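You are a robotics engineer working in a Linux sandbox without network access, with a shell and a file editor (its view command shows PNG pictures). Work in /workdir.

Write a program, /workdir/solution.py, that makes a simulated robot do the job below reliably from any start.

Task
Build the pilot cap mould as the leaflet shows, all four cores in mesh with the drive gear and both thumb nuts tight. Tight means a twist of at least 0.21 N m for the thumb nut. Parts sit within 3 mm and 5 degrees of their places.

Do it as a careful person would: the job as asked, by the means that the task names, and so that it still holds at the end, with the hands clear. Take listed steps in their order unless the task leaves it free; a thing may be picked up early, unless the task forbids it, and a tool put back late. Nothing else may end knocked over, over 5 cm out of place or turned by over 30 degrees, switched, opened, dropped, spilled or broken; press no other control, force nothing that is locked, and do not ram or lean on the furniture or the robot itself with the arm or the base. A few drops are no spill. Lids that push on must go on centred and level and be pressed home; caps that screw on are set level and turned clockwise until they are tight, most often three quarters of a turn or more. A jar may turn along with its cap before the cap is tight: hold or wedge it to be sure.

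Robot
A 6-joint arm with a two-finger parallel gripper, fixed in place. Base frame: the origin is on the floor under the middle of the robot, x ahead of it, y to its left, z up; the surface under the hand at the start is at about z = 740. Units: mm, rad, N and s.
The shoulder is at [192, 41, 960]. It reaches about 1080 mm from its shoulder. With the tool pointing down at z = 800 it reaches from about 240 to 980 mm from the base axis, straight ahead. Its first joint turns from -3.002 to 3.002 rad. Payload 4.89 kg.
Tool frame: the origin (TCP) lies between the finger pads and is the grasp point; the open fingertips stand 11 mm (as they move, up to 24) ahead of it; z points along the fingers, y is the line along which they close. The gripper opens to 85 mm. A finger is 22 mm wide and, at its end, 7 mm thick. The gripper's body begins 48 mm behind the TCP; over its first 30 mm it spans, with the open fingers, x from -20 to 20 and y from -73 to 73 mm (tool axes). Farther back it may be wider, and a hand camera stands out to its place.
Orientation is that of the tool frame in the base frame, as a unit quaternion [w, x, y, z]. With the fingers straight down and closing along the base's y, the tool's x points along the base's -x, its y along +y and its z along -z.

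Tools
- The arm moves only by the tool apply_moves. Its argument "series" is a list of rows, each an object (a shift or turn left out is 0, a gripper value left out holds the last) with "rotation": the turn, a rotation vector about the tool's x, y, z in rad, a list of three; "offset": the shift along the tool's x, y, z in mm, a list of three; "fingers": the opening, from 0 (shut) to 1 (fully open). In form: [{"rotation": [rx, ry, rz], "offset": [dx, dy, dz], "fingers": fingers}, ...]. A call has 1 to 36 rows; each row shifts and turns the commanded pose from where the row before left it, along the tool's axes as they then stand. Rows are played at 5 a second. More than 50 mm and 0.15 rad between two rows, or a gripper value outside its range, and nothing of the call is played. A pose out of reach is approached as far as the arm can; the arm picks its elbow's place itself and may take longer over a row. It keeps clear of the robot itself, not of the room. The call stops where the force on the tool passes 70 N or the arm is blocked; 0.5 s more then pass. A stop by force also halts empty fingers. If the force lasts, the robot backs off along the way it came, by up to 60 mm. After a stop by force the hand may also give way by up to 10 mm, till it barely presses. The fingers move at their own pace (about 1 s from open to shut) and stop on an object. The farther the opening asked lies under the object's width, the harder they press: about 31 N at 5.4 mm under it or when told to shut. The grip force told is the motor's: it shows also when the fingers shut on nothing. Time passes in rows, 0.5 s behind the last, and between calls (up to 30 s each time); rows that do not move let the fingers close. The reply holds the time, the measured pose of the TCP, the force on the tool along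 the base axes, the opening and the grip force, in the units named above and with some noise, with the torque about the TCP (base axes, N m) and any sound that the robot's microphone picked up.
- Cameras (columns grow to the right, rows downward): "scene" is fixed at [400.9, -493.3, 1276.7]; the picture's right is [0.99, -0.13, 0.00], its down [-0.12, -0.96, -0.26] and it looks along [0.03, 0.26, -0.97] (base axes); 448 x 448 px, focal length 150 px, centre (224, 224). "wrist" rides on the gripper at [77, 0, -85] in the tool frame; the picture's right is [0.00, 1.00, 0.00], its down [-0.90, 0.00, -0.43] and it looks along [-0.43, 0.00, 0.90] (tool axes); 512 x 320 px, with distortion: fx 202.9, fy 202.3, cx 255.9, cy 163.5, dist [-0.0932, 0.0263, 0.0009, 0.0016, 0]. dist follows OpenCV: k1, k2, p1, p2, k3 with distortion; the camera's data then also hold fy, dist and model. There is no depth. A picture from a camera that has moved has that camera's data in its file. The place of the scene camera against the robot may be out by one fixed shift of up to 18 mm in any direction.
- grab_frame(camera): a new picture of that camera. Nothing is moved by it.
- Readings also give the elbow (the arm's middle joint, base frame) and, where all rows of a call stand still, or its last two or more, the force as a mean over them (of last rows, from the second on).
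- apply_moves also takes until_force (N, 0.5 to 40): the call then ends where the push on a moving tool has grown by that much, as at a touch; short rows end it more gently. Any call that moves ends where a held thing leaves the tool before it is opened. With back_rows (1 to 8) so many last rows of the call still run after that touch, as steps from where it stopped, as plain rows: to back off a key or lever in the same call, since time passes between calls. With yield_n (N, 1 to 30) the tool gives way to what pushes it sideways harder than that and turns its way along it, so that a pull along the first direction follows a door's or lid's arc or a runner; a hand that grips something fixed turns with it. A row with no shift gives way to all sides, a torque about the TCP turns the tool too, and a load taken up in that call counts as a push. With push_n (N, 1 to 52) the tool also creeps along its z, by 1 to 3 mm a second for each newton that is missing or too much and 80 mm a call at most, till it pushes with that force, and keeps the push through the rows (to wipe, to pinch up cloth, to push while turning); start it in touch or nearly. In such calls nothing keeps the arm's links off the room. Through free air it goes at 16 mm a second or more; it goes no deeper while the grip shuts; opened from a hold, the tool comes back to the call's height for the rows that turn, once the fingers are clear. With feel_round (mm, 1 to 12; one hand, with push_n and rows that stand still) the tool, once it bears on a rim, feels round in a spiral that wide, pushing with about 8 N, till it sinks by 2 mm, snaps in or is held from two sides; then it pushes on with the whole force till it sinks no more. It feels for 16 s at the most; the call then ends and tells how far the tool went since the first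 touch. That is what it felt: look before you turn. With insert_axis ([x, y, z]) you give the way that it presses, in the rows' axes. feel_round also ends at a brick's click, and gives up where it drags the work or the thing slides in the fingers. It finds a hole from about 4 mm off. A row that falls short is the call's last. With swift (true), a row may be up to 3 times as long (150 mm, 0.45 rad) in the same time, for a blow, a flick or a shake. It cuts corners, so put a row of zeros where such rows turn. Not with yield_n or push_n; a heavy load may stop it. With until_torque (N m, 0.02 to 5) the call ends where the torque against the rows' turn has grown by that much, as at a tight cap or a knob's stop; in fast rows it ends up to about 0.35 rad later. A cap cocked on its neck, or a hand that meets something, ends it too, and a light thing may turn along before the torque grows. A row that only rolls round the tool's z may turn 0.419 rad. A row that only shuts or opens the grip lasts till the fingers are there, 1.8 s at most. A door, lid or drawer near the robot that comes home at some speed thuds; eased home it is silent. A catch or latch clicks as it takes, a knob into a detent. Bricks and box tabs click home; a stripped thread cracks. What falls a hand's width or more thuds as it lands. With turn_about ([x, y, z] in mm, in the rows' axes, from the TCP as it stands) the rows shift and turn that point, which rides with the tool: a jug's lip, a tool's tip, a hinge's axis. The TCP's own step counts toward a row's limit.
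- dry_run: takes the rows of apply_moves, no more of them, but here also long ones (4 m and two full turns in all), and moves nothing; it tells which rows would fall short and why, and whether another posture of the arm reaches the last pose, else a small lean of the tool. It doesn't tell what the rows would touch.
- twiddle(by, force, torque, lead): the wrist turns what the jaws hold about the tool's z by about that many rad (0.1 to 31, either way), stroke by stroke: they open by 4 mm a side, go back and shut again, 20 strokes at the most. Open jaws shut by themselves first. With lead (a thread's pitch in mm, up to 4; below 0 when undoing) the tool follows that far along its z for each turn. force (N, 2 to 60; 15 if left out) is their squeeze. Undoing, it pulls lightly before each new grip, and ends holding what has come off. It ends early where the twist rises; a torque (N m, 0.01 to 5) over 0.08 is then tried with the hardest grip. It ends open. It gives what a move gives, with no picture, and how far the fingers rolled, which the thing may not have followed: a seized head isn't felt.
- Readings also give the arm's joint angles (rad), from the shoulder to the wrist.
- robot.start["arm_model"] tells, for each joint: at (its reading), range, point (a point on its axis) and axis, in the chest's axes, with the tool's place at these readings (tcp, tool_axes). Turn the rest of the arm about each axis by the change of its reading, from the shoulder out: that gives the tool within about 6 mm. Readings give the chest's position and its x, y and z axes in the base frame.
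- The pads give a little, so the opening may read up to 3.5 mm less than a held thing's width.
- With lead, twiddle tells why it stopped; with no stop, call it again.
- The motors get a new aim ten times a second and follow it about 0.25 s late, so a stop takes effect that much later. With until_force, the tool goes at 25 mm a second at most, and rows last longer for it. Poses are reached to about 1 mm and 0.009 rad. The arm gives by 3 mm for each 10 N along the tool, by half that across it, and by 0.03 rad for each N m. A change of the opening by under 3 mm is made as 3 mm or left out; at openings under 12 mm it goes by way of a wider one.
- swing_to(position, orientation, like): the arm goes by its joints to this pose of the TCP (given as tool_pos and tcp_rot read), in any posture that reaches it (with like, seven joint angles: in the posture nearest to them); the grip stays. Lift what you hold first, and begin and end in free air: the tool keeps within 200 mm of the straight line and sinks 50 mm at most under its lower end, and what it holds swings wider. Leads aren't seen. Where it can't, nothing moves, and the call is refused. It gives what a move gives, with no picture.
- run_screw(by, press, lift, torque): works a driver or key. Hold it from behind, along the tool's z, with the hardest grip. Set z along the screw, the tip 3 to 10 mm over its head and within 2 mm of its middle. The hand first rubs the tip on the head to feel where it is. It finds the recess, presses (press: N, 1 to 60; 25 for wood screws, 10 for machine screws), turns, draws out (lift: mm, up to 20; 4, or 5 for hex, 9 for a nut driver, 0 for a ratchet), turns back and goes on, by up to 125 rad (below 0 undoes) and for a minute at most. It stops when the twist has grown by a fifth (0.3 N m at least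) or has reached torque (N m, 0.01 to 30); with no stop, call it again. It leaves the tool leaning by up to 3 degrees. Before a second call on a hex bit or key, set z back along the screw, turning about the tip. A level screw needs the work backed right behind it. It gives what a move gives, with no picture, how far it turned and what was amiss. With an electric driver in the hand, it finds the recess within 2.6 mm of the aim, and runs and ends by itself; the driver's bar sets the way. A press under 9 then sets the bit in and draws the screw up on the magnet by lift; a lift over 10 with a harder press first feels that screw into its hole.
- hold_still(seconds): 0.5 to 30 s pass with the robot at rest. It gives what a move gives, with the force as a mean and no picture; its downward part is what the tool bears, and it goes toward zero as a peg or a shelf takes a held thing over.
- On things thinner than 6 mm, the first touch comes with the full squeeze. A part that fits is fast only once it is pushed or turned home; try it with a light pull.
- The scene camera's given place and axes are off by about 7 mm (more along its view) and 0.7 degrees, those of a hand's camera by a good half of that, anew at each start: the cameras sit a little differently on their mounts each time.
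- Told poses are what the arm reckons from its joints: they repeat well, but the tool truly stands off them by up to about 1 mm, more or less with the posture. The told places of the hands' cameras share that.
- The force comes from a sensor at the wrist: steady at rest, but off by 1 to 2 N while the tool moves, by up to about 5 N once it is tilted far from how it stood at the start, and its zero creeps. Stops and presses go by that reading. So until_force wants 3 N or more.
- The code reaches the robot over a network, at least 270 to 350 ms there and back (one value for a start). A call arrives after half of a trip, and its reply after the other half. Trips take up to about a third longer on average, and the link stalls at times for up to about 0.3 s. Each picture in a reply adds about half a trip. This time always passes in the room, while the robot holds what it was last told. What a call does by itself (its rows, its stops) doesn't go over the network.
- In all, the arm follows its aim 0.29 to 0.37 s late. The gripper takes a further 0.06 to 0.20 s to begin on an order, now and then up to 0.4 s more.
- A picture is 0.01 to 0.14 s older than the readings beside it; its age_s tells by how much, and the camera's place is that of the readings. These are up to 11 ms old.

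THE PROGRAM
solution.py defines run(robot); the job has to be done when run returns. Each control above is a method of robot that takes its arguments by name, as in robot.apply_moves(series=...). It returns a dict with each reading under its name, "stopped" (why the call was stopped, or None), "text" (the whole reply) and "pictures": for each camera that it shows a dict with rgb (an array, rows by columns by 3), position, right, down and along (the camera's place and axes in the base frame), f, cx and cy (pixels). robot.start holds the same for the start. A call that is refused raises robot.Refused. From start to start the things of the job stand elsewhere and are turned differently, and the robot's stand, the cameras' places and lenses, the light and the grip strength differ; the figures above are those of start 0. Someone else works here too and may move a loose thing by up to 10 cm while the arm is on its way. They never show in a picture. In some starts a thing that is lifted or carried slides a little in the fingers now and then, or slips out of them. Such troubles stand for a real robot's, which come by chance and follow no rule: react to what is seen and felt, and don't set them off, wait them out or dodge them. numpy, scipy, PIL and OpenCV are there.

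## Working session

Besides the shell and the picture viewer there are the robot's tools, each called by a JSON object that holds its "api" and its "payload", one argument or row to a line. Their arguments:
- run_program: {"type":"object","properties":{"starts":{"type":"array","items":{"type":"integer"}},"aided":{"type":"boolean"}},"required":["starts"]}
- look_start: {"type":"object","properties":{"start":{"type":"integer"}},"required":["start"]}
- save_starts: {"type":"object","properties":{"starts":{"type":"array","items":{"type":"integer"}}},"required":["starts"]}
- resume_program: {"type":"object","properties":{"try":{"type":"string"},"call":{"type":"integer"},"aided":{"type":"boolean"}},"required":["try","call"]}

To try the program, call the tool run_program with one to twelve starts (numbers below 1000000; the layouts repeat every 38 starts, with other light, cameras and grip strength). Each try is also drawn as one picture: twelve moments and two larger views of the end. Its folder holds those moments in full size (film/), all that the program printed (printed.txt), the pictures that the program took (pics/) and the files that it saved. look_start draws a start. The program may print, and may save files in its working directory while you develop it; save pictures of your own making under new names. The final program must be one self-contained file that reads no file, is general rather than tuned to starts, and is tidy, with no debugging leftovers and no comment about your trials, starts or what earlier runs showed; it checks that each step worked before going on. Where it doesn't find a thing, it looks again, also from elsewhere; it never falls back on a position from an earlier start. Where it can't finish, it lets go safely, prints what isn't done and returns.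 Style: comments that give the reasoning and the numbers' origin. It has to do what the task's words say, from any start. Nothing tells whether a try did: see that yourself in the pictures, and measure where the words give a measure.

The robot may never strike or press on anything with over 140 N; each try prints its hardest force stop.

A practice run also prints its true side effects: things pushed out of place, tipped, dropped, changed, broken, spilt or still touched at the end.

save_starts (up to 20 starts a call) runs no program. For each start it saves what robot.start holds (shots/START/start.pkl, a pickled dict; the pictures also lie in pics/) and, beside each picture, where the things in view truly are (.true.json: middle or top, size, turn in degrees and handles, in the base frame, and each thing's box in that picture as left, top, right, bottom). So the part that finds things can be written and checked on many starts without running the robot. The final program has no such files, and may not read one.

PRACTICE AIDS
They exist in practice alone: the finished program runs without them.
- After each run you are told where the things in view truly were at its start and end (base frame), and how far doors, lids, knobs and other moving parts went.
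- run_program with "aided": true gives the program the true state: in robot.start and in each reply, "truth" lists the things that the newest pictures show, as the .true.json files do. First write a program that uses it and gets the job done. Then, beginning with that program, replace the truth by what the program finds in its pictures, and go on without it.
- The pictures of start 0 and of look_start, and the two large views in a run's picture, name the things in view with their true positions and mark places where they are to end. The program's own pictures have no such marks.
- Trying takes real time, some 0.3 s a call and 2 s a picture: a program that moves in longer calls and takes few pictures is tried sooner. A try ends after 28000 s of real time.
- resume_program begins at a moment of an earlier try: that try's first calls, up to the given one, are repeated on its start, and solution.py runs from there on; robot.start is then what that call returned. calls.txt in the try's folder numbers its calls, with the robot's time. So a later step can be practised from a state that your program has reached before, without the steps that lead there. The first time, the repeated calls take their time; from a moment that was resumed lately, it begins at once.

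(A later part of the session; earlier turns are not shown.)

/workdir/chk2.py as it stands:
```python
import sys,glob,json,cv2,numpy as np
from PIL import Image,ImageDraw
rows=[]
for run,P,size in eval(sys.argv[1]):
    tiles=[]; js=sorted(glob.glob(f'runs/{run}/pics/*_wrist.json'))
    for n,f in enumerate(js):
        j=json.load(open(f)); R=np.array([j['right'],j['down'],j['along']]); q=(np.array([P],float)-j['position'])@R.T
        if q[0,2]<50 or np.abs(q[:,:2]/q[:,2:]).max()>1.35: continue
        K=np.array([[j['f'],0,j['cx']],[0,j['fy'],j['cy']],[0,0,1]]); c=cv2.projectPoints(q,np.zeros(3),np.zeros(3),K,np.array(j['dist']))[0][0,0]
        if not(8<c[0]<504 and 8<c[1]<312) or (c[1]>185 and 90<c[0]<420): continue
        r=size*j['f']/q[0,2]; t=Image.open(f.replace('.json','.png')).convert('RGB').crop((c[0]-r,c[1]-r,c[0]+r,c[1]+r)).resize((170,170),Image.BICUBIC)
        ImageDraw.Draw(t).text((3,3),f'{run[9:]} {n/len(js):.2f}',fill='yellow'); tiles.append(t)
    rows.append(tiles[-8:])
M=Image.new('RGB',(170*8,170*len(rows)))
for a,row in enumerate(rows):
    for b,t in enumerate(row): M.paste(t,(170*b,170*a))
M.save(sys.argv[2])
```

{"api": "run_program", "payload": {
  "starts": [268,276,294,325,223,224,237,241,242,245,257,259],
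  "aided": false
}}

```text
start 268: the program ran to its end; ended at 1520 s after 482 calls; force stops 0; side effects: none; picture: runs/033_start268/film.png
truly, at the start (base frame, mm): bronze bush middle [451.0, 13.0, 754.0], turned 25.0 degrees; geared core middle [757.0, -167.0, 780.0], turned 81.0 degrees; bronze bush middle [398.0, -86.0, 754.0], turned 36.0 degrees; geared core middle [537.0, 156.0, 780.0], turned 115.0 degrees; bronze bush middle [547.0, 65.0, 754.0], turned -66.0 degrees; geared core middle [727.0, 126.0, 783.0], turned 98.0 degrees; bronze bush middle [452.0, -205.0, 754.0], turned 6.0 degrees; geared core middle [693.0, -150.0, 780.0], turned 81.0 degrees; drive gear middle [357.0, -648.0, 753.0], turned -111.0 degrees; guide pillar middle [636.0, -6.0, 796.0], turned -84.0 degrees; black spacer middle [412.0, -322.0, 759.0], turned -35.0 degrees; guide pillar middle [699.0, 1.0, 796.0], turned -84.0 degrees; black spacer middle [398.0, -457.0, 759.0], turned 25.0 degrees; stripper plate middle [678.0, -655.0, 771.0], turned 65.0 degrees; thumb nut middle [715.0, -403.0, 748.0], turned -103.0 degrees; thumb nut middle [496.0, -544.0, 748.0], turned -37.0 degrees
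truly, at the end (base frame, mm): geared core middle [595.0, -280.0, 793.0], turned 91.0 degrees; geared core middle [534.0, -220.0, 793.0], turned 94.0 degrees; geared core middle [534.0, -280.0, 793.0], turned -107.0 degrees; geared core middle [595.0, -219.0, 793.0], turned 82.0 degrees; guide pillar middle [613.0, -168.0, 798.0], turned -114.0 degrees; guide pillar middle [517.0, -332.0, 798.0], turned -134.0 degrees; stripper plate middle [565.0, -250.0, 824.0], turned 90.0 degrees; thumb nut middle [565.0, -168.0, 823.0], turned -39.0 degrees; thumb nut middle [565.0, -332.0, 823.0], turned -60.0 degrees; plate rest middle [755.0, -569.0, 749.0], turned -109.0 degrees; leaflet middle [927.0, -196.0, 873.0], turned -96.0 degrees; core holder middle [661.0, 57.0, 754.0], turned -84.0 degrees
A thumb nut has taken a twist of 0.3 N m.
A nut has slipped out of the fingers.
A thumb nut has taken a twist of 0.3 N m.
The mould is built and both thumb nuts are tight.

start 276: the program ran to its end; ended at 1857 s after 557 calls; force stops 0; side effects: none; picture: runs/033_start276/film.png
truly, at the start (base frame, mm): bronze bush middle [839.0, -105.0, 754.0], turned -65.0 degrees; geared core middle [701.0, 190.0, 783.0], turned 37.0 degrees; bronze bush middle [621.0, 218.0, 754.0], turned -45.0 degrees; geared core middle [895.0, 253.0, 780.0], turned -66.0 degrees; bronze bush middle [474.0, -146.0, 754.0], turned 118.0 degrees; geared core middle [451.0, 95.0, 780.0], turned -76.0 degrees; bronze bush middle [526.0, 234.0, 754.0], turned 128.0 degrees; geared core middle [642.0, 45.0, 780.0], turned 105.0 degrees; drive gear middle [782.0, -336.0, 753.0], turned 134.0 degrees; guide pillar middle [733.0, 25.0, 796.0], turned -90.0 degrees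; black spacer middle [652.0, -497.0, 759.0], turned -64.0 degrees; guide pillar middle [797.0, 25.0, 796.0], turned -90.0 degrees; black spacer middle [687.0, -398.0, 759.0], turned 102.0 degrees; stripper plate middle [587.0, -651.0, 758.0], turned 64.0 degrees; thumb nut middle [562.0, -522.0, 748.0], turned -173.0 degrees; thumb nut middle [655.0, -551.0, 748.0], turned -145.0 degrees
truly, at the end (base frame, mm): geared core middle [635.0, -169.0, 793.0], turned 177.0 degrees; geared core middle [635.0, -230.0, 793.0], turned 140.0 degrees; geared core middle [695.0, -230.0, 793.0], turned 4.0 degrees; geared core middle [695.0, -169.0, 793.0], turned 145.0 degrees; guide pillar middle [713.0, -118.0, 798.0], turned -110.0 degrees; guide pillar middle [617.0, -282.0, 798.0], turned -50.0 degrees; stripper plate middle [665.0, -200.0, 824.0], turned -90.0 degrees; thumb nut middle [665.0, -118.0, 823.0], turned -168.0 degrees; thumb nut middle [665.0, -282.0, 823.0], turned -165.0 degrees; plate rest middle [805.0, -500.0, 749.0], turned -90.0 degrees; leaflet middle [1016.0, -167.0, 873.0], turned -89.0 degrees; core holder middle [765.0, 85.0, 754.0], turned -90.0 degrees
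A core has slipped out of the fingers.
A core has slipped out of the fingers.
A thumb nut has taken a twist of 0.235 N m.
A thumb nut has taken a twist of 0.25 N m.
The mould is built and both thumb nuts are tight.

start 294: the program ran to its end; ended at 1511 s after 471 calls; force stops 0; side effects: none; picture: runs/033_start294/film.png
truly, at the start (base frame, mm): bronze bush middle [537.0, 243.0, 754.0], turned -104.0 degrees; geared core middle [737.0, 153.0, 783.0], turned 156.0 degrees; bronze bush middle [770.0, -55.0, 754.0], turned 98.0 degrees; geared core middle [406.0, 125.0, 780.0], turned -177.0 degrees; bronze bush middle [804.0, 188.0, 754.0], turned -131.0 degrees; geared core middle [706.0, -132.0, 780.0], turned 91.0 degrees; bronze bush middle [479.0, -1.0, 754.0], turned -132.0 degrees; geared core middle [545.0, 138.0, 780.0], turned -88.0 degrees; drive gear middle [418.0, -198.0, 753.0], turned 5.0 degrees; guide pillar middle [633.0, 25.0, 796.0], turned -90.0 degrees; black spacer middle [550.0, -377.0, 759.0], turned 8.0 degrees; guide pillar middle [697.0, 25.0, 796.0], turned -90.0 degrees; black spacer middle [451.0, -386.0, 759.0], turned -50.0 degrees; stripper plate middle [628.0, -599.0, 773.0], turned -163.0 degrees; thumb nut middle [724.0, -241.0, 748.0], turned -39.0 degrees; thumb nut middle [420.0, -495.0, 748.0], turned 128.0 degrees
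truly, at the end (base frame, mm): geared core middle [535.0, -230.0, 793.0], turned -45.0 degrees; geared core middle [535.0, -169.0, 793.0], turned 168.0 degrees; geared core middle [595.0, -170.0, 793.0], turned 104.0 degrees; geared core middle [596.0, -230.0, 793.0], turned -111.0 degrees; guide pillar middle [613.0, -118.0, 798.0], turned -120.0 degrees; guide pillar middle [517.0, -282.0, 798.0], turned -140.0 degrees; stripper plate middle [565.0, -200.0, 824.0], turned 90.0 degrees; thumb nut middle [565.0, -118.0, 823.0], turned 7.0 degrees; thumb nut middle [565.0, -282.0, 823.0], turned 112.0 degrees; plate rest middle [661.0, -507.0, 749.0], turned -83.0 degrees; core holder middle [665.0, 85.0, 754.0], turned -90.0 degrees; leaflet middle [910.0, -106.0, 873.0], turned -87.0 degrees
A thumb nut has taken a twist of 0.25 N m.
A thumb nut has taken a twist of 0.3 N m.
The mould is built and both thumb nuts are tight.

start 325: the program ran to its end; ended at 1919 s after 634 calls; force stops 0; side effects: none; picture: runs/033_start325/film.png
truly, at the start (base frame, mm): bronze bush middle [517.0, 111.0, 754.0], turned -59.0 degrees; geared core middle [400.0, -56.0, 780.0], turned -121.0 degrees; bronze bush middle [778.0, 27.0, 754.0], turned 164.0 degrees; geared core middle [716.0, -262.0, 780.0], turned 66.0 degrees; bronze bush middle [736.0, 134.0, 754.0], turned 56.0 degrees; geared core middle [519.0, -28.0, 783.0], turned 77.0 degrees; bronze bush middle [396.0, -337.0, 754.0], turned 167.0 degrees; geared core middle [408.0, -311.0, 759.0], turned -104.0 degrees; drive gear middle [386.0, -588.0, 753.0], turned 17.0 degrees; guide pillar middle [605.0, -153.0, 796.0], turned -70.0 degrees; black spacer middle [732.0, -422.0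, 759.0], turned -48.0 degrees; guide pillar middle [665.0, -131.0, 796.0], turned -70.0 degrees; black spacer middle [701.0, -542.0, 759.0], turned -150.0 degrees; stripper plate middle [721.0, -684.0, 776.0], turned -98.0 degrees; thumb nut middle [709.0, -336.0, 748.0], turned 175.0 degrees; thumb nut middle [399.0, -657.0, 748.0], turned 12.0 degrees
truly, at the end (base frame, mm): geared core middle [596.0, -320.0, 793.0], turned -148.0 degrees; geared core middle [535.0, -380.0, 793.0], turned 108.0 degrees; geared core middle [596.0, -380.0, 793.0], turned 126.0 degrees; geared core middle [534.0, -320.0, 793.0], turned 78.0 degrees; guide pillar middle [613.0, -268.0, 798.0], turned -10.0 degrees; guide pillar middle [517.0, -432.0, 798.0], turned -120.0 degrees; stripper plate middle [565.0, -349.0, 824.0], turned 90.0 degrees; thumb nut middle [565.0, -268.0, 823.0], turned 135.0 degrees; thumb nut middle [565.0, -432.0, 823.0], turned -4.0 degrees; leaflet middle [897.0, -344.0, 873.0], turned -92.0 degrees; core holder middle [615.0, -85.0, 754.0], turned -70.0 degrees; plate rest middle [721.0, -684.0, 749.0], turned -98.0 degrees
A bush has slipped out of the fingers.
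A core has slipped out of the fingers.
A nut has slipped out of the fingers.
A thumb nut has taken a twist of 0.3 N m.
A nut has slipped out of the fingers.
A thumb nut has taken a twist of 0.3 N m.
The mould is built and both thumb nuts are tight.

start 223: the program ran to its end; ended at 1648 s after 486 calls; force stops 0; side effects: none; picture: runs/033_start223/film.png
truly, at the start (base frame, mm): bronze bush middle [852.0, -107.0, 754.0], turned -28.0 degrees; geared core middle [633.0, -26.0, 780.0], turned 144.0 degrees; bronze bush middle [964.0, 142.0, 754.0], turned 137.0 degrees; geared core middle [556.0, -15.0, 780.0], turned 18.0 degrees; bronze bush middle [732.0, 209.0, 754.0], turned -59.0 degrees; geared core middle [848.0, -197.0, 780.0], turned 74.0 degrees; bronze bush middle [714.0, 49.0, 754.0], turned 106.0 degrees; geared core middle [631.0, 88.0, 780.0], turned -89.0 degrees; drive gear middle [763.0, -453.0, 753.0], turned -30.0 degrees; guide pillar middle [783.0, -25.0, 796.0], turned -90.0 degrees; black spacer middle [841.0, -298.0, 759.0], turned 114.0 degrees; guide pillar middle [847.0, -25.0, 796.0], turned -90.0 degrees; black spacer middle [685.0, -603.0, 759.0], turned -12.0 degrees; stripper plate middle [884.0, -633.0, 776.0], turned -85.0 degrees; thumb nut middle [580.0, -572.0, 748.0], turned -88.0 degrees; thumb nut middle [876.0, -443.0, 748.0], turned -5.0 degrees
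truly, at the end (base frame, mm): geared core middle [745.0, -280.0, 793.0], turned 155.0 degrees; geared core middle [685.0, -219.0, 793.0], turned 28.0 degrees; geared core middle [746.0, -219.0, 793.0], turned -170.0 degrees; geared core middle [685.0, -280.0, 793.0], turned -92.0 degrees; guide pillar middle [763.0, -167.0, 798.0], turned -110.0 degrees; guide pillar middle [667.0, -331.0, 798.0], turned 110.0 degrees; black spacer middle [715.0, -332.0, 787.0], turned -132.0 degrees; stripper plate middle [715.0, -249.0, 824.0], turned 90.0 degrees; thumb nut middle [715.0, -168.0, 823.0], turned -97.0 degrees; thumb nut middle [715.0, -332.0, 823.0], turned 17.0 degrees; leaflet middle [1000.0, -193.0, 873.0], turned -93.0 degrees; plate rest middle [906.0, -568.0, 749.0], turned -111.0 degrees; core holder middle [815.0, 35.0, 754.0], turned -90.0 degrees
A thumb nut has taken a twist of 0.3 N m.
A thumb nut has taken a twist of 0.3 N m.
The mould is built and both thumb nuts are tight.

start 224: the program ran to its end; ended at 2110 s after 683 calls; force stops 0; side effects: none; picture: runs/033_start224/film.png
truly, at the start (base frame, mm): bronze bush middle [744.0, -189.0, 754.0], turned 0.0 degrees; geared core middle [535.0, -258.0, 780.0], turned -16.0 degrees; bronze bush middle [953.0, -76.0, 754.0], turned -39.0 degrees; geared core middle [502.0, -57.0, 780.0], turned -107.0 degrees; bronze bush middle [831.0, -202.0, 754.0], turned 0.0 degrees; geared core middle [489.0, -162.0, 780.0], turned 86.0 degrees; bronze bush middle [853.0, -118.0, 754.0], turned 163.0 degrees; geared core middle [791.0, -303.0, 780.0], turned 50.0 degrees; drive gear middle [548.0, -472.0, 753.0], turned 92.0 degrees; guide pillar middle [693.0, -74.0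, 796.0], turned -103.0 degrees; black spacer middle [784.0, -393.0, 759.0], turned -15.0 degrees; guide pillar middle [755.0, -88.0, 796.0], turned -103.0 degrees; black spacer middle [841.0, -483.0, 759.0], turned -96.0 degrees; stripper plate middle [775.0, -698.0, 776.0], turned 44.0 degrees; thumb nut middle [461.0, -477.0, 748.0], turned 180.0 degrees; thumb nut middle [607.0, -581.0, 748.0], turned -136.0 degrees
truly, at the end (base frame, mm): geared core middle [696.0, -380.0, 793.0], turned 94.0 degrees; geared core middle [635.0, -380.0, 793.0], turned -97.0 degrees; geared core middle [635.0, -319.0, 793.0], turned -164.0 degrees; geared core middle [695.0, -319.0, 793.0], turned -91.0 degrees; guide pillar middle [713.0, -268.0, 798.0], turned -123.0 degrees; guide pillar middle [617.0, -432.0, 798.0], turned -62.0 degrees; stripper plate middle [665.0, -350.0, 824.0], turned -90.0 degrees; thumb nut middle [665.0, -268.0, 823.0], turned 155.0 degrees; thumb nut middle [665.0, -432.0, 823.0], turned -6.0 degrees; plate rest middle [737.0, -698.0, 749.0], turned -58.0 degrees; leaflet middle [1015.0, -340.0, 873.0], turned -84.0 degrees; core holder middle [737.0, -22.0, 754.0], turned -103.0 degrees
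A bush has slipped out of the fingers.
A bush has slipped out of the fingers.
A bush has slipped out of the fingers.
A bush has slipped out of the fingers.
A nut has slipped out of the fingers.
A thumb nut has taken a twist of 0.3 N m.
A thumb nut has taken a twist of 0.3 N m.
The mould is built and both thumb nuts are tight.

start 237: the program ran to its end; ended at 2187 s after 724 calls; force stops 0; side effects: none; picture: runs/033_start237/film.png
truly, at the start (base frame, mm): bronze bush middle [636.0, 189.0, 754.0], turned 70.0 degrees; geared core middle [491.0, 142.0, 780.0], turned 4.0 degrees; bronze bush middle [563.0, -153.0, 754.0], turned -103.0 degrees; geared core middle [418.0, -127.0, 780.0], turned -110.0 degrees; bronze bush middle [961.0, -43.0, 754.0], turned -108.0 degrees; geared core middle [709.0, -65.0, 758.0], turned -6.0 degrees; bronze bush middle [900.0, -6.0, 754.0], turned 171.0 degrees; geared core middle [643.0, -108.0, 780.0], turned -178.0 degrees; drive gear middle [572.0, -521.0, 753.0], turned -26.0 degrees; guide pillar middle [763.0, -35.0, 796.0], turned -87.0 degrees; black spacer middle [496.0, -610.0, 759.0], turned -176.0 degrees; guide pillar middle [827.0, -32.0, 796.0], turned -87.0 degrees; black spacer middle [568.0, -680.0, 759.0], turned -48.0 degrees; stripper plate middle [799.0, -699.0, 774.0], turned 147.0 degrees; thumb nut middle [646.0, -601.0, 748.0], turned -119.0 degrees; thumb nut middle [685.0, -518.0, 748.0], turned -73.0 degrees
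truly, at the end (base frame, mm): geared core middle [635.0, -270.0, 793.0], turned -4.0 degrees; geared core middle [695.0, -331.0, 793.0], turned -5.0 degrees; geared core middle [635.0, -330.0, 793.0], turned 85.0 degrees; geared core middle [695.0, -270.0, 793.0], turned -168.0 degrees; guide pillar middle [617.0, -382.0, 798.0], turned 57.0 degrees; guide pillar middle [713.0, -218.0, 798.0], turned -113.0 degrees; stripper plate middle [666.0, -300.0, 824.0], turned -90.0 degrees; thumb nut middle [665.0, -218.0, 823.0], turned -128.0 degrees; thumb nut middle [665.0, -382.0, 823.0], turned 52.0 degrees; leaflet middle [921.0, -313.0, 873.0], turned -81.0 degrees; plate rest middle [775.0, -654.0, 749.0], turned -118.0 degrees
A pillar has slipped out of the fingers.
A pillar has slipped out of the fingers.
A pillar has slipped out of the fingers.
A nut has slipped out of the fingers.
A thumb nut has taken a twist of 0.3 N m.
A thumb nut has taken a twist of 0.3 N m.
The mould is built and both thumb nuts are tight.

start 241: the program ran to its end; ended at 1553 s after 463 calls; force stops 0; side effects: none; picture: runs/033_start241/film.png
truly, at the start (base frame, mm): bronze bush middle [643.0, 235.0, 754.0], turned -27.0 degrees; geared core middle [638.0, 24.0, 780.0], turned -110.0 degrees; bronze bush middle [956.0, 74.0, 754.0], turned -27.0 degrees; geared core middle [612.0, -115.0, 780.0], turned -110.0 degrees; bronze bush middle [573.0, 169.0, 754.0], turned 158.0 degrees; geared core middle [742.0, 67.0, 780.0], turned -84.0 degrees; bronze bush middle [913.0, 0.0, 754.0], turned 13.0 degrees; geared core middle [798.0, 305.0, 780.0], turned 40.0 degrees; drive gear middle [891.0, -149.0, 753.0], turned 121.0 degrees; guide pillar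 middle [800.0, 87.0, 796.0], turned -94.0 degrees; black spacer middle [952.0, -277.0, 759.0], turned -174.0 degrees; guide pillar middle [863.0, 82.0, 796.0], turned -94.0 degrees; black spacer middle [800.0, -410.0, 759.0], turned -13.0 degrees; stripper plate middle [607.0, -455.0, 766.0], turned 139.0 degrees; thumb nut middle [625.0, -369.0, 749.0], turned -98.0 degrees
truly, at the end (base frame, mm): geared core middle [795.0, -180.0, 793.0], turned 100.0 degrees; geared core middle [795.0, -120.0, 793.0], turned 37.0 degrees; geared core middle [734.0, -120.0, 793.0], turned -75.0 degrees; geared core middle [735.0, -180.0, 793.0], turned 60.0 degrees; guide pillar middle [717.0, -232.0, 798.0], turned -54.0 degrees; stripper plate middle [765.0, -151.0, 824.0], turned -90.0 degrees; thumb nut middle [765.0, -68.0, 823.0], turned -169.0 degrees; thumb nut middle [765.0, -232.0, 823.0], turned 157.0 degrees; plate rest middle [905.0, -450.0, 749.0], turned -90.0 degrees; leaflet middle [1101.0, -169.0, 873.0], turned -87.0 degrees; core holder middle [836.0, 144.0, 754.0], turned -94.0 degrees
A thumb nut has taken a twist of 0.25 N m.
A thumb nut has taken a twist of 0.3 N m.
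The mould is built and both thumb nuts are tight.

start 242: the program ran to its end; ended at 1700 s after 526 calls; force stops 0; side effects: none; picture: runs/033_start242/film.png
truly, at the start (base frame, mm): bronze bush middle [587.0, -46.0, 754.0], turned -76.0 degrees; geared core middle [525.0, -15.0, 780.0], turned 40.0 degrees; bronze bush middle [631.0, 121.0, 754.0], turned -30.0 degrees; geared core middle [745.0, -308.0, 780.0], turned 17.0 degrees; bronze bush middle [427.0, -343.0, 754.0], turned -115.0 degrees; geared core middle [755.0, -234.0, 780.0], turned 116.0 degrees; bronze bush middle [747.0, 108.0, 754.0], turned 97.0 degrees; geared core middle [898.0, -156.0, 759.0], turned -79.0 degrees; drive gear middle [456.0, -634.0, 753.0], turned 113.0 degrees; guide pillar middle [689.0, -137.0, 796.0], turned -86.0 degrees; black spacer middle [744.0, -440.0, 759.0], turned 58.0 degrees; guide pillar middle [753.0, -132.0, 796.0], turned -86.0 degrees; black spacer middle [546.0, -535.0, 759.0], turned -164.0 degrees; stripper plate middle [680.0, -747.0, 773.0], turned -149.0 degrees; thumb nut middle [734.0, -547.0, 748.0], turned -179.0 degrees; thumb nut middle [429.0, -498.0, 748.0], turned 69.0 degrees
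truly, at the end (base frame, mm): geared core middle [584.0, -319.0, 793.0], turned 40.0 degrees; geared core middle [645.0, -319.0, 793.0], turned -125.0 degrees; geared core middle [645.0, -380.0, 793.0], turned -144.0 degrees; geared core middle [585.0, -380.0, 793.0], turned -4.0 degrees; guide pillar middle [663.0, -268.0, 798.0], turned -36.0 degrees; guide pillar middle [567.0, -432.0, 798.0], turned -125.0 degrees; stripper plate middle [615.0, -349.0, 824.0], turned 90.0 degrees; thumb nut middle [615.0, -268.0, 823.0], turned 158.0 degrees; thumb nut middle [615.0, -432.0, 823.0], turned 38.0 degrees; plate rest middle [628.0, -674.0, 749.0], turned -69.0 degrees; leaflet middle [966.0, -454.0, 873.0], turned -87.0 degrees; core holder middle [716.0, -75.0, 754.0], turned -86.0 degrees
A spacer has slipped out of the fingers.
A thumb nut has taken a twist of 0.3 N m.
A thumb nut has taken a twist of 0.3 N m.
The mould is built and both thumb nuts are tight.

start 245: the program ran to its end; ended at 1694 s after 517 calls; force stops 0; side effects: none; picture: runs/033_start245/film.png
truly, at the start (base frame, mm): bronze bush middle [523.0, 119.0, 754.0], turned 133.0 degrees; geared core middle [615.0, -79.0, 780.0], turned -134.0 degrees; bronze bush middle [460.0, -109.0, 754.0], turned 172.0 degrees; geared core middle [483.0, -285.0, 780.0], turned 123.0 degrees; bronze bush middle [800.0, -362.0, 754.0], turned 167.0 degrees; geared core middle [780.0, -342.0, 759.0], turned -121.0 degrees; bronze bush middle [696.0, 111.0, 754.0], turned -56.0 degrees; geared core middle [783.0, -239.0, 780.0], turned 164.0 degrees; drive gear middle [759.0, -449.0, 753.0], turned 72.0 degrees; guide pillar middle [695.0, -110.0, 796.0], turned -97.0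 degrees; black spacer middle [423.0, -603.0, 759.0], turned 9.0 degrees; guide pillar middle [758.0, -118.0, 796.0], turned -97.0 degrees; black spacer middle [592.0, -842.0, 759.0], turned 109.0 degrees; stripper plate middle [684.0, -645.0, 776.0], turned 135.0 degrees; thumb nut middle [469.0, -361.0, 748.0], turned -174.0 degrees; core holder middle [734.0, -55.0, 754.0], turned -97.0 degrees
truly, at the end (base frame, mm): geared core middle [645.0, -380.0, 793.0], turned -109.0 degrees; geared core middle [645.0, -319.0, 793.0], turned -118.0 degrees; geared core middle [585.0, -380.0, 793.0], turned 138.0 degrees; geared core middle [584.0, -319.0, 793.0], turned 104.0 degrees; guide pillar middle [663.0, -268.0, 798.0], turned -127.0 degrees; guide pillar middle [567.0, -432.0, 798.0], turned -137.0 degrees; stripper plate middle [615.0, -350.0, 824.0], turned 90.0 degrees; thumb nut middle [615.0, -432.0, 823.0], turned 161.0 degrees; thumb nut middle [615.0, -268.0, 823.0], turned -115.0 degrees; leaflet middle [938.0, -332.0, 873.0], turned -85.0 degrees; plate rest middle [789.0, -655.0, 749.0], turned -92.0 degrees; core holder middle [734.0, -55.0, 754.0], turned -97.0 degrees
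A thumb nut has taken a twist of 0.25 N m.
A thumb nut has taken a twist of 0.25 N m.
The mould is built and both thumb nuts are tight.

start 257: the program ran to its end; ended at 1679 s after 516 calls; force stops 0; side effects: none; picture: runs/033_start257/film.png
truly, at the start (base frame, mm): bronze bush middle [382.0, 2.0, 754.0], turned 29.0 degrees; geared core middle [718.0, -222.0, 759.0], turned -27.0 degrees; bronze bush middle [388.0, -337.0, 754.0], turned -34.0 degrees; geared core middle [506.0, -124.0, 780.0], turned -98.0 degrees; bronze bush middle [739.0, -249.0, 754.0], turned -42.0 degrees; geared core middle [416.0, -105.0, 780.0], turned -127.0 degrees; bronze bush middle [506.0, -26.0, 754.0], turned 161.0 degrees; geared core middle [553.0, -181.0, 758.0], turned 5.0 degrees; drive gear middle [470.0, -769.0, 753.0], turned 138.0 degrees; guide pillar middle [650.0, -118.0, 796.0], turned -90.0 degrees; black spacer middle [446.0, -470.0, 759.0], turned -110.0 degrees; black spacer middle [446.0, -526.0, 759.0], turned -17.0 degrees; stripper plate middle [738.0, -769.0, 773.0], turned -162.0 degrees; thumb nut middle [553.0, -530.0, 748.0], turned -54.0 degrees; thumb nut middle [604.0, -621.0, 748.0], turned -126.0 degrees
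truly, at the end (base frame, mm): geared core middle [535.0, -320.0, 793.0], turned -16.0 degrees; geared core middle [595.0, -319.0, 793.0], turned -75.0 degrees; geared core middle [595.0, -380.0, 793.0], turned -38.0 degrees; geared core middle [535.0, -380.0, 793.0], turned -159.0 degrees; guide pillar middle [613.0, -268.0, 798.0], turned -119.0 degrees; guide pillar middle [517.0, -432.0, 798.0], turned -140.0 degrees; stripper plate middle [565.0, -350.0, 824.0], turned 90.0 degrees; thumb nut middle [565.0, -268.0, 823.0], turned -75.0 degrees; thumb nut middle [565.0, -432.0, 823.0], turned -73.0 degrees; plate rest middle [750.0, -682.0, 749.0], turned -85.0 degrees; leaflet middle [932.0, -301.0, 873.0], turned -94.0 degrees; core holder middle [682.0, -58.0, 754.0], turned -90.0 degrees
A thumb nut has taken a twist of 0.3 N m.
A thumb nut has taken a twist of 0.3 N m.
The mould is built and both thumb nuts are tight.

start 259: the program ran to its end; ended at 1915 s after 604 calls; force stops 0; side effects: none; picture: runs/033_start259/film.png
truly, at the start (base frame, mm): bronze bush middle [680.0, -406.0, 754.0], turned -165.0 degrees; geared core middle [728.0, -328.0, 759.0], turned 84.0 degrees; bronze bush middle [507.0, -95.0, 754.0], turned 87.0 degrees; geared core middle [847.0, -108.0, 780.0], turned 160.0 degrees; bronze bush middle [429.0, -342.0, 754.0], turned 2.0 degrees; geared core middle [538.0, 46.0, 780.0], turned 58.0 degrees; bronze bush middle [886.0, -193.0, 754.0], turned 148.0 degrees; geared core middle [616.0, -238.0, 772.0], turned 22.0 degrees; drive gear middle [750.0, -434.0, 753.0], turned 72.0 degrees; guide pillar middle [598.0, -190.0, 796.0], turned -89.0 degrees; black spacer middle [481.0, -642.0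, 759.0], turned 84.0 degrees; guide pillar middle [662.0, -189.0, 796.0], turned -89.0 degrees; black spacer middle [372.0, -805.0, 759.0], turned 91.0 degrees; stripper plate middle [684.0, -805.0, 776.0], turned 77.0 degrees; thumb nut middle [393.0, -691.0, 748.0], turned 159.0 degrees; thumb nut middle [531.0, -843.0, 748.0], turned 163.0 degrees
truly, at the end (base frame, mm): geared core middle [534.0, -431.0, 793.0], turned -88.0 degrees; geared core middle [534.0, -370.0, 793.0], turned 9.0 degrees; geared core middle [595.0, -370.0, 793.0], turned 41.0 degrees; geared core middle [595.0, -431.0, 793.0], turned -176.0 degrees; guide pillar middle [613.0, -318.0, 798.0], turned -30.0 degrees; guide pillar middle [517.0, -482.0, 798.0], turned -49.0 degrees; stripper plate middle [564.0, -400.0, 824.0], turned -90.0 degrees; thumb nut middle [565.0, -318.0, 823.0], turned 143.0 degrees; thumb nut middle [565.0, -482.0, 823.0], turned -59.0 degrees; core holder middle [629.0, -129.0, 754.0], turned -89.0 degrees; plate rest middle [723.0, -740.0, 749.0], turned -91.0 degrees; leaflet middle [925.0, -488.0, 873.0], turned -92.0 degrees
A gear has slipped out of the fingers.
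A core has slipped out of the fingers.
A spacer has slipped out of the fingers.
A thumb nut has taken a twist of 0.3 N m.
A thumb nut has taken a twist of 0.3 N m.
The mould is built and both thumb nuts are tight.
```

```bash
cd /workdir; cmp solution.py v/solution_033.py && cmp solution.py runs/033_start259/solution.py && echo same; cat runs/033_start*/printed.txt | grep -c slipped; grep -l slipped runs/033_start*/printed.txt | wc -l
python3 chk.py "{'033_start%d'%s:m for s,m in {268:(565,-250),276:(665,-200),294:(565,-200),325:(565,-350),223:(715,-250),224:(665,-350),237:(665,-300),241:(765,-150),242:(615,-350),245:(615,-350),257:(565,-350),259:(565,-400)}.items()}" v/chk12.png
python3 chk2.py "[('033_start241',(813,-68,815),60),('033_start237',(713,-218,810),55),('033_start237',(617,-382,810),55)]" v/chk5.png
python3 - <<'EOF'
from PIL import Image
a,b=Image.open('v/chk12.png'),Image.open('v/chk5.png'); M=Image.new('RGB',(1440,a.size[1]+b.size[1])); M.paste(a,(0,0)); M.paste(b,(0,a.size[1])); M.save('v/chk6.png')
EOF
```

```text
same
20
7
```

View /workdir/v/chk6.png

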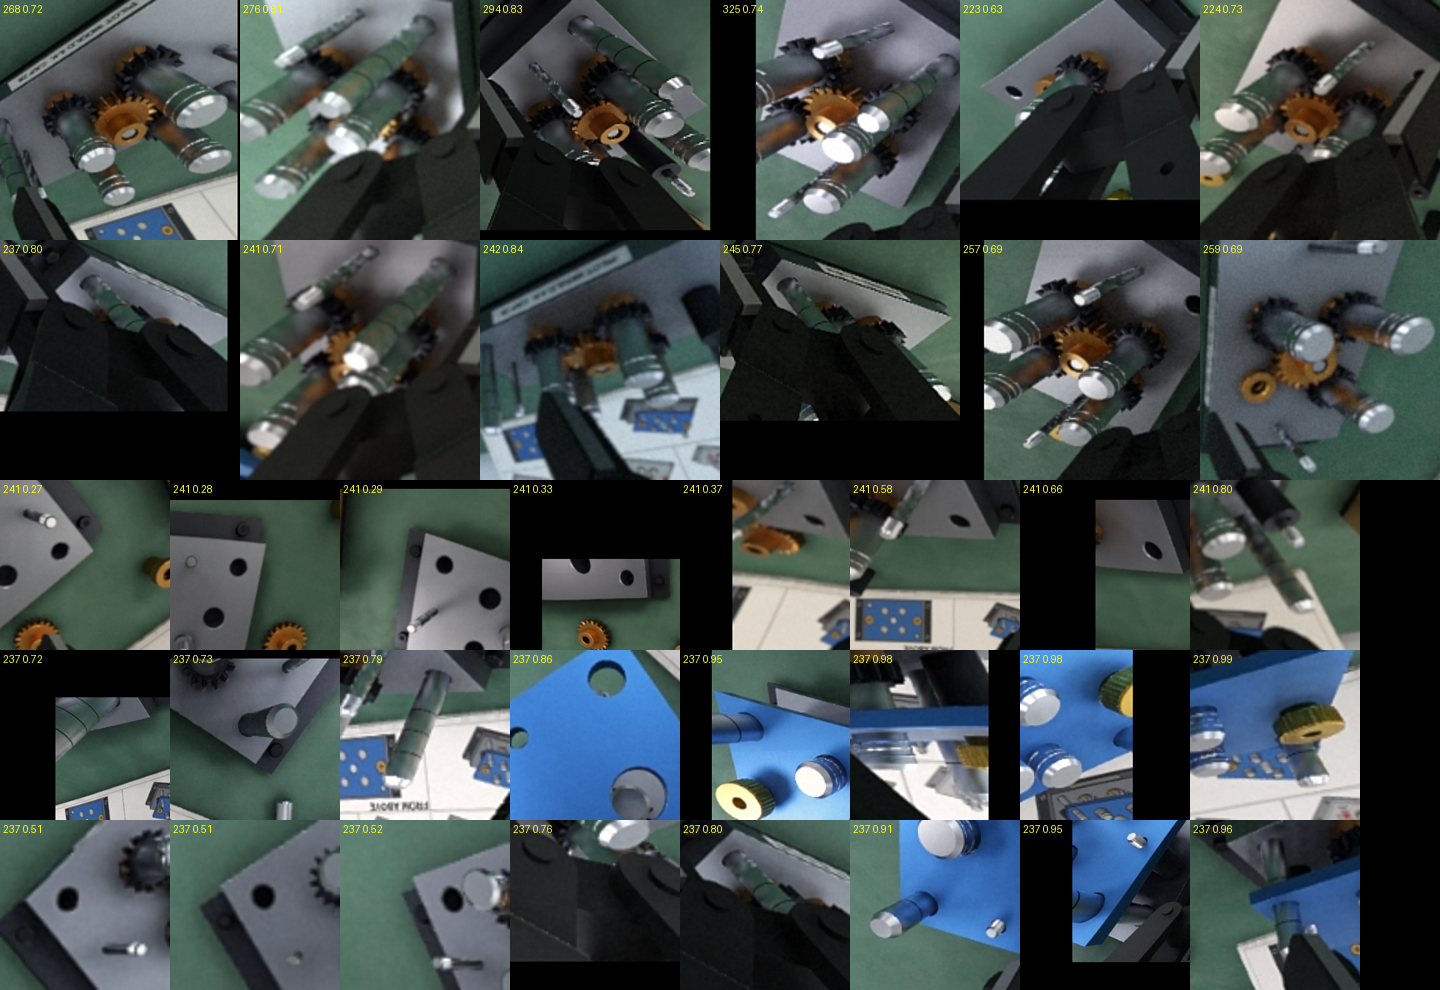

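```bash
cd /workdir && cmp solution.py v/solution_033.py && echo same && python3 -m py_compile solution.py && wc -l solution.py && grep -n -i -E "truth|open\(|pickle|DEV" solution.py | head; python3 chk2.py "[('033_start223',(715,-250,795),60),('033_start237',(665,-300,795),60),('033_start245',(615,-350,795),60)]" v/x.png; ls -la v/x.png
```

```text
same
1959 solution.py
358:    def develop(self, error, table):
1508:        return view if self.green is None else view.develop(self.camera_error, self.green)
1531:        self.camera_error, mould, _ = calibrate([view.develop(np.zeros(6), self.green) for view in views], mould)
1533:        self.scene.outline([view.develop(self.camera_error, self.green) for view in views])
1543:        self.take_stock([view.develop(self.camera_error, self.green) for view in views])
-rw-r--r-- 1 agent agent 843334 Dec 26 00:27 v/x.png
```

View /workdir/v/x.png

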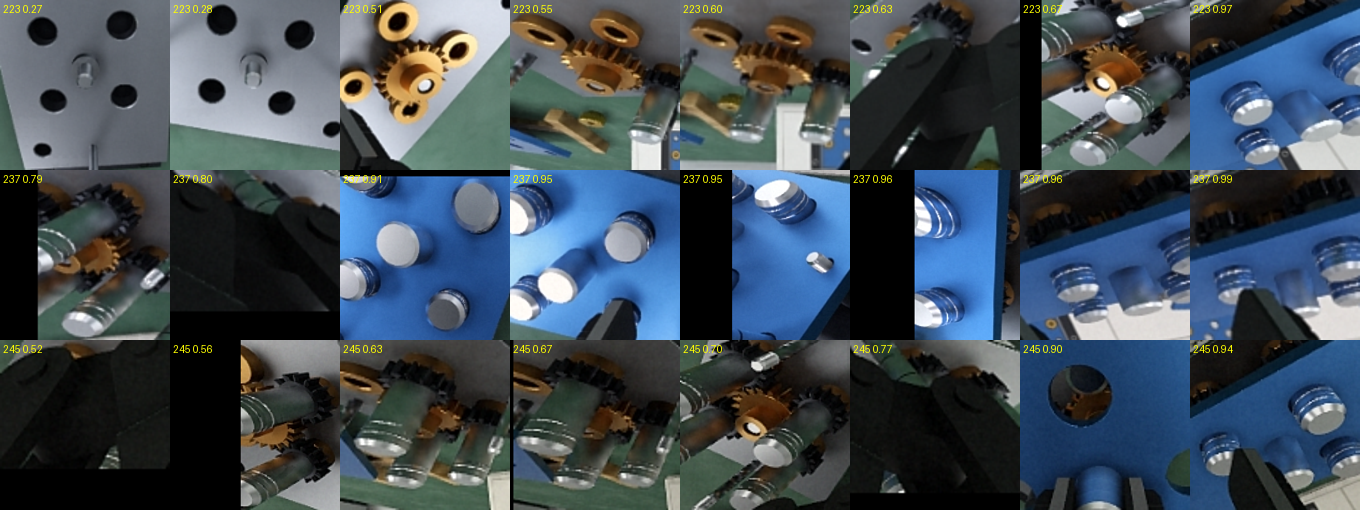

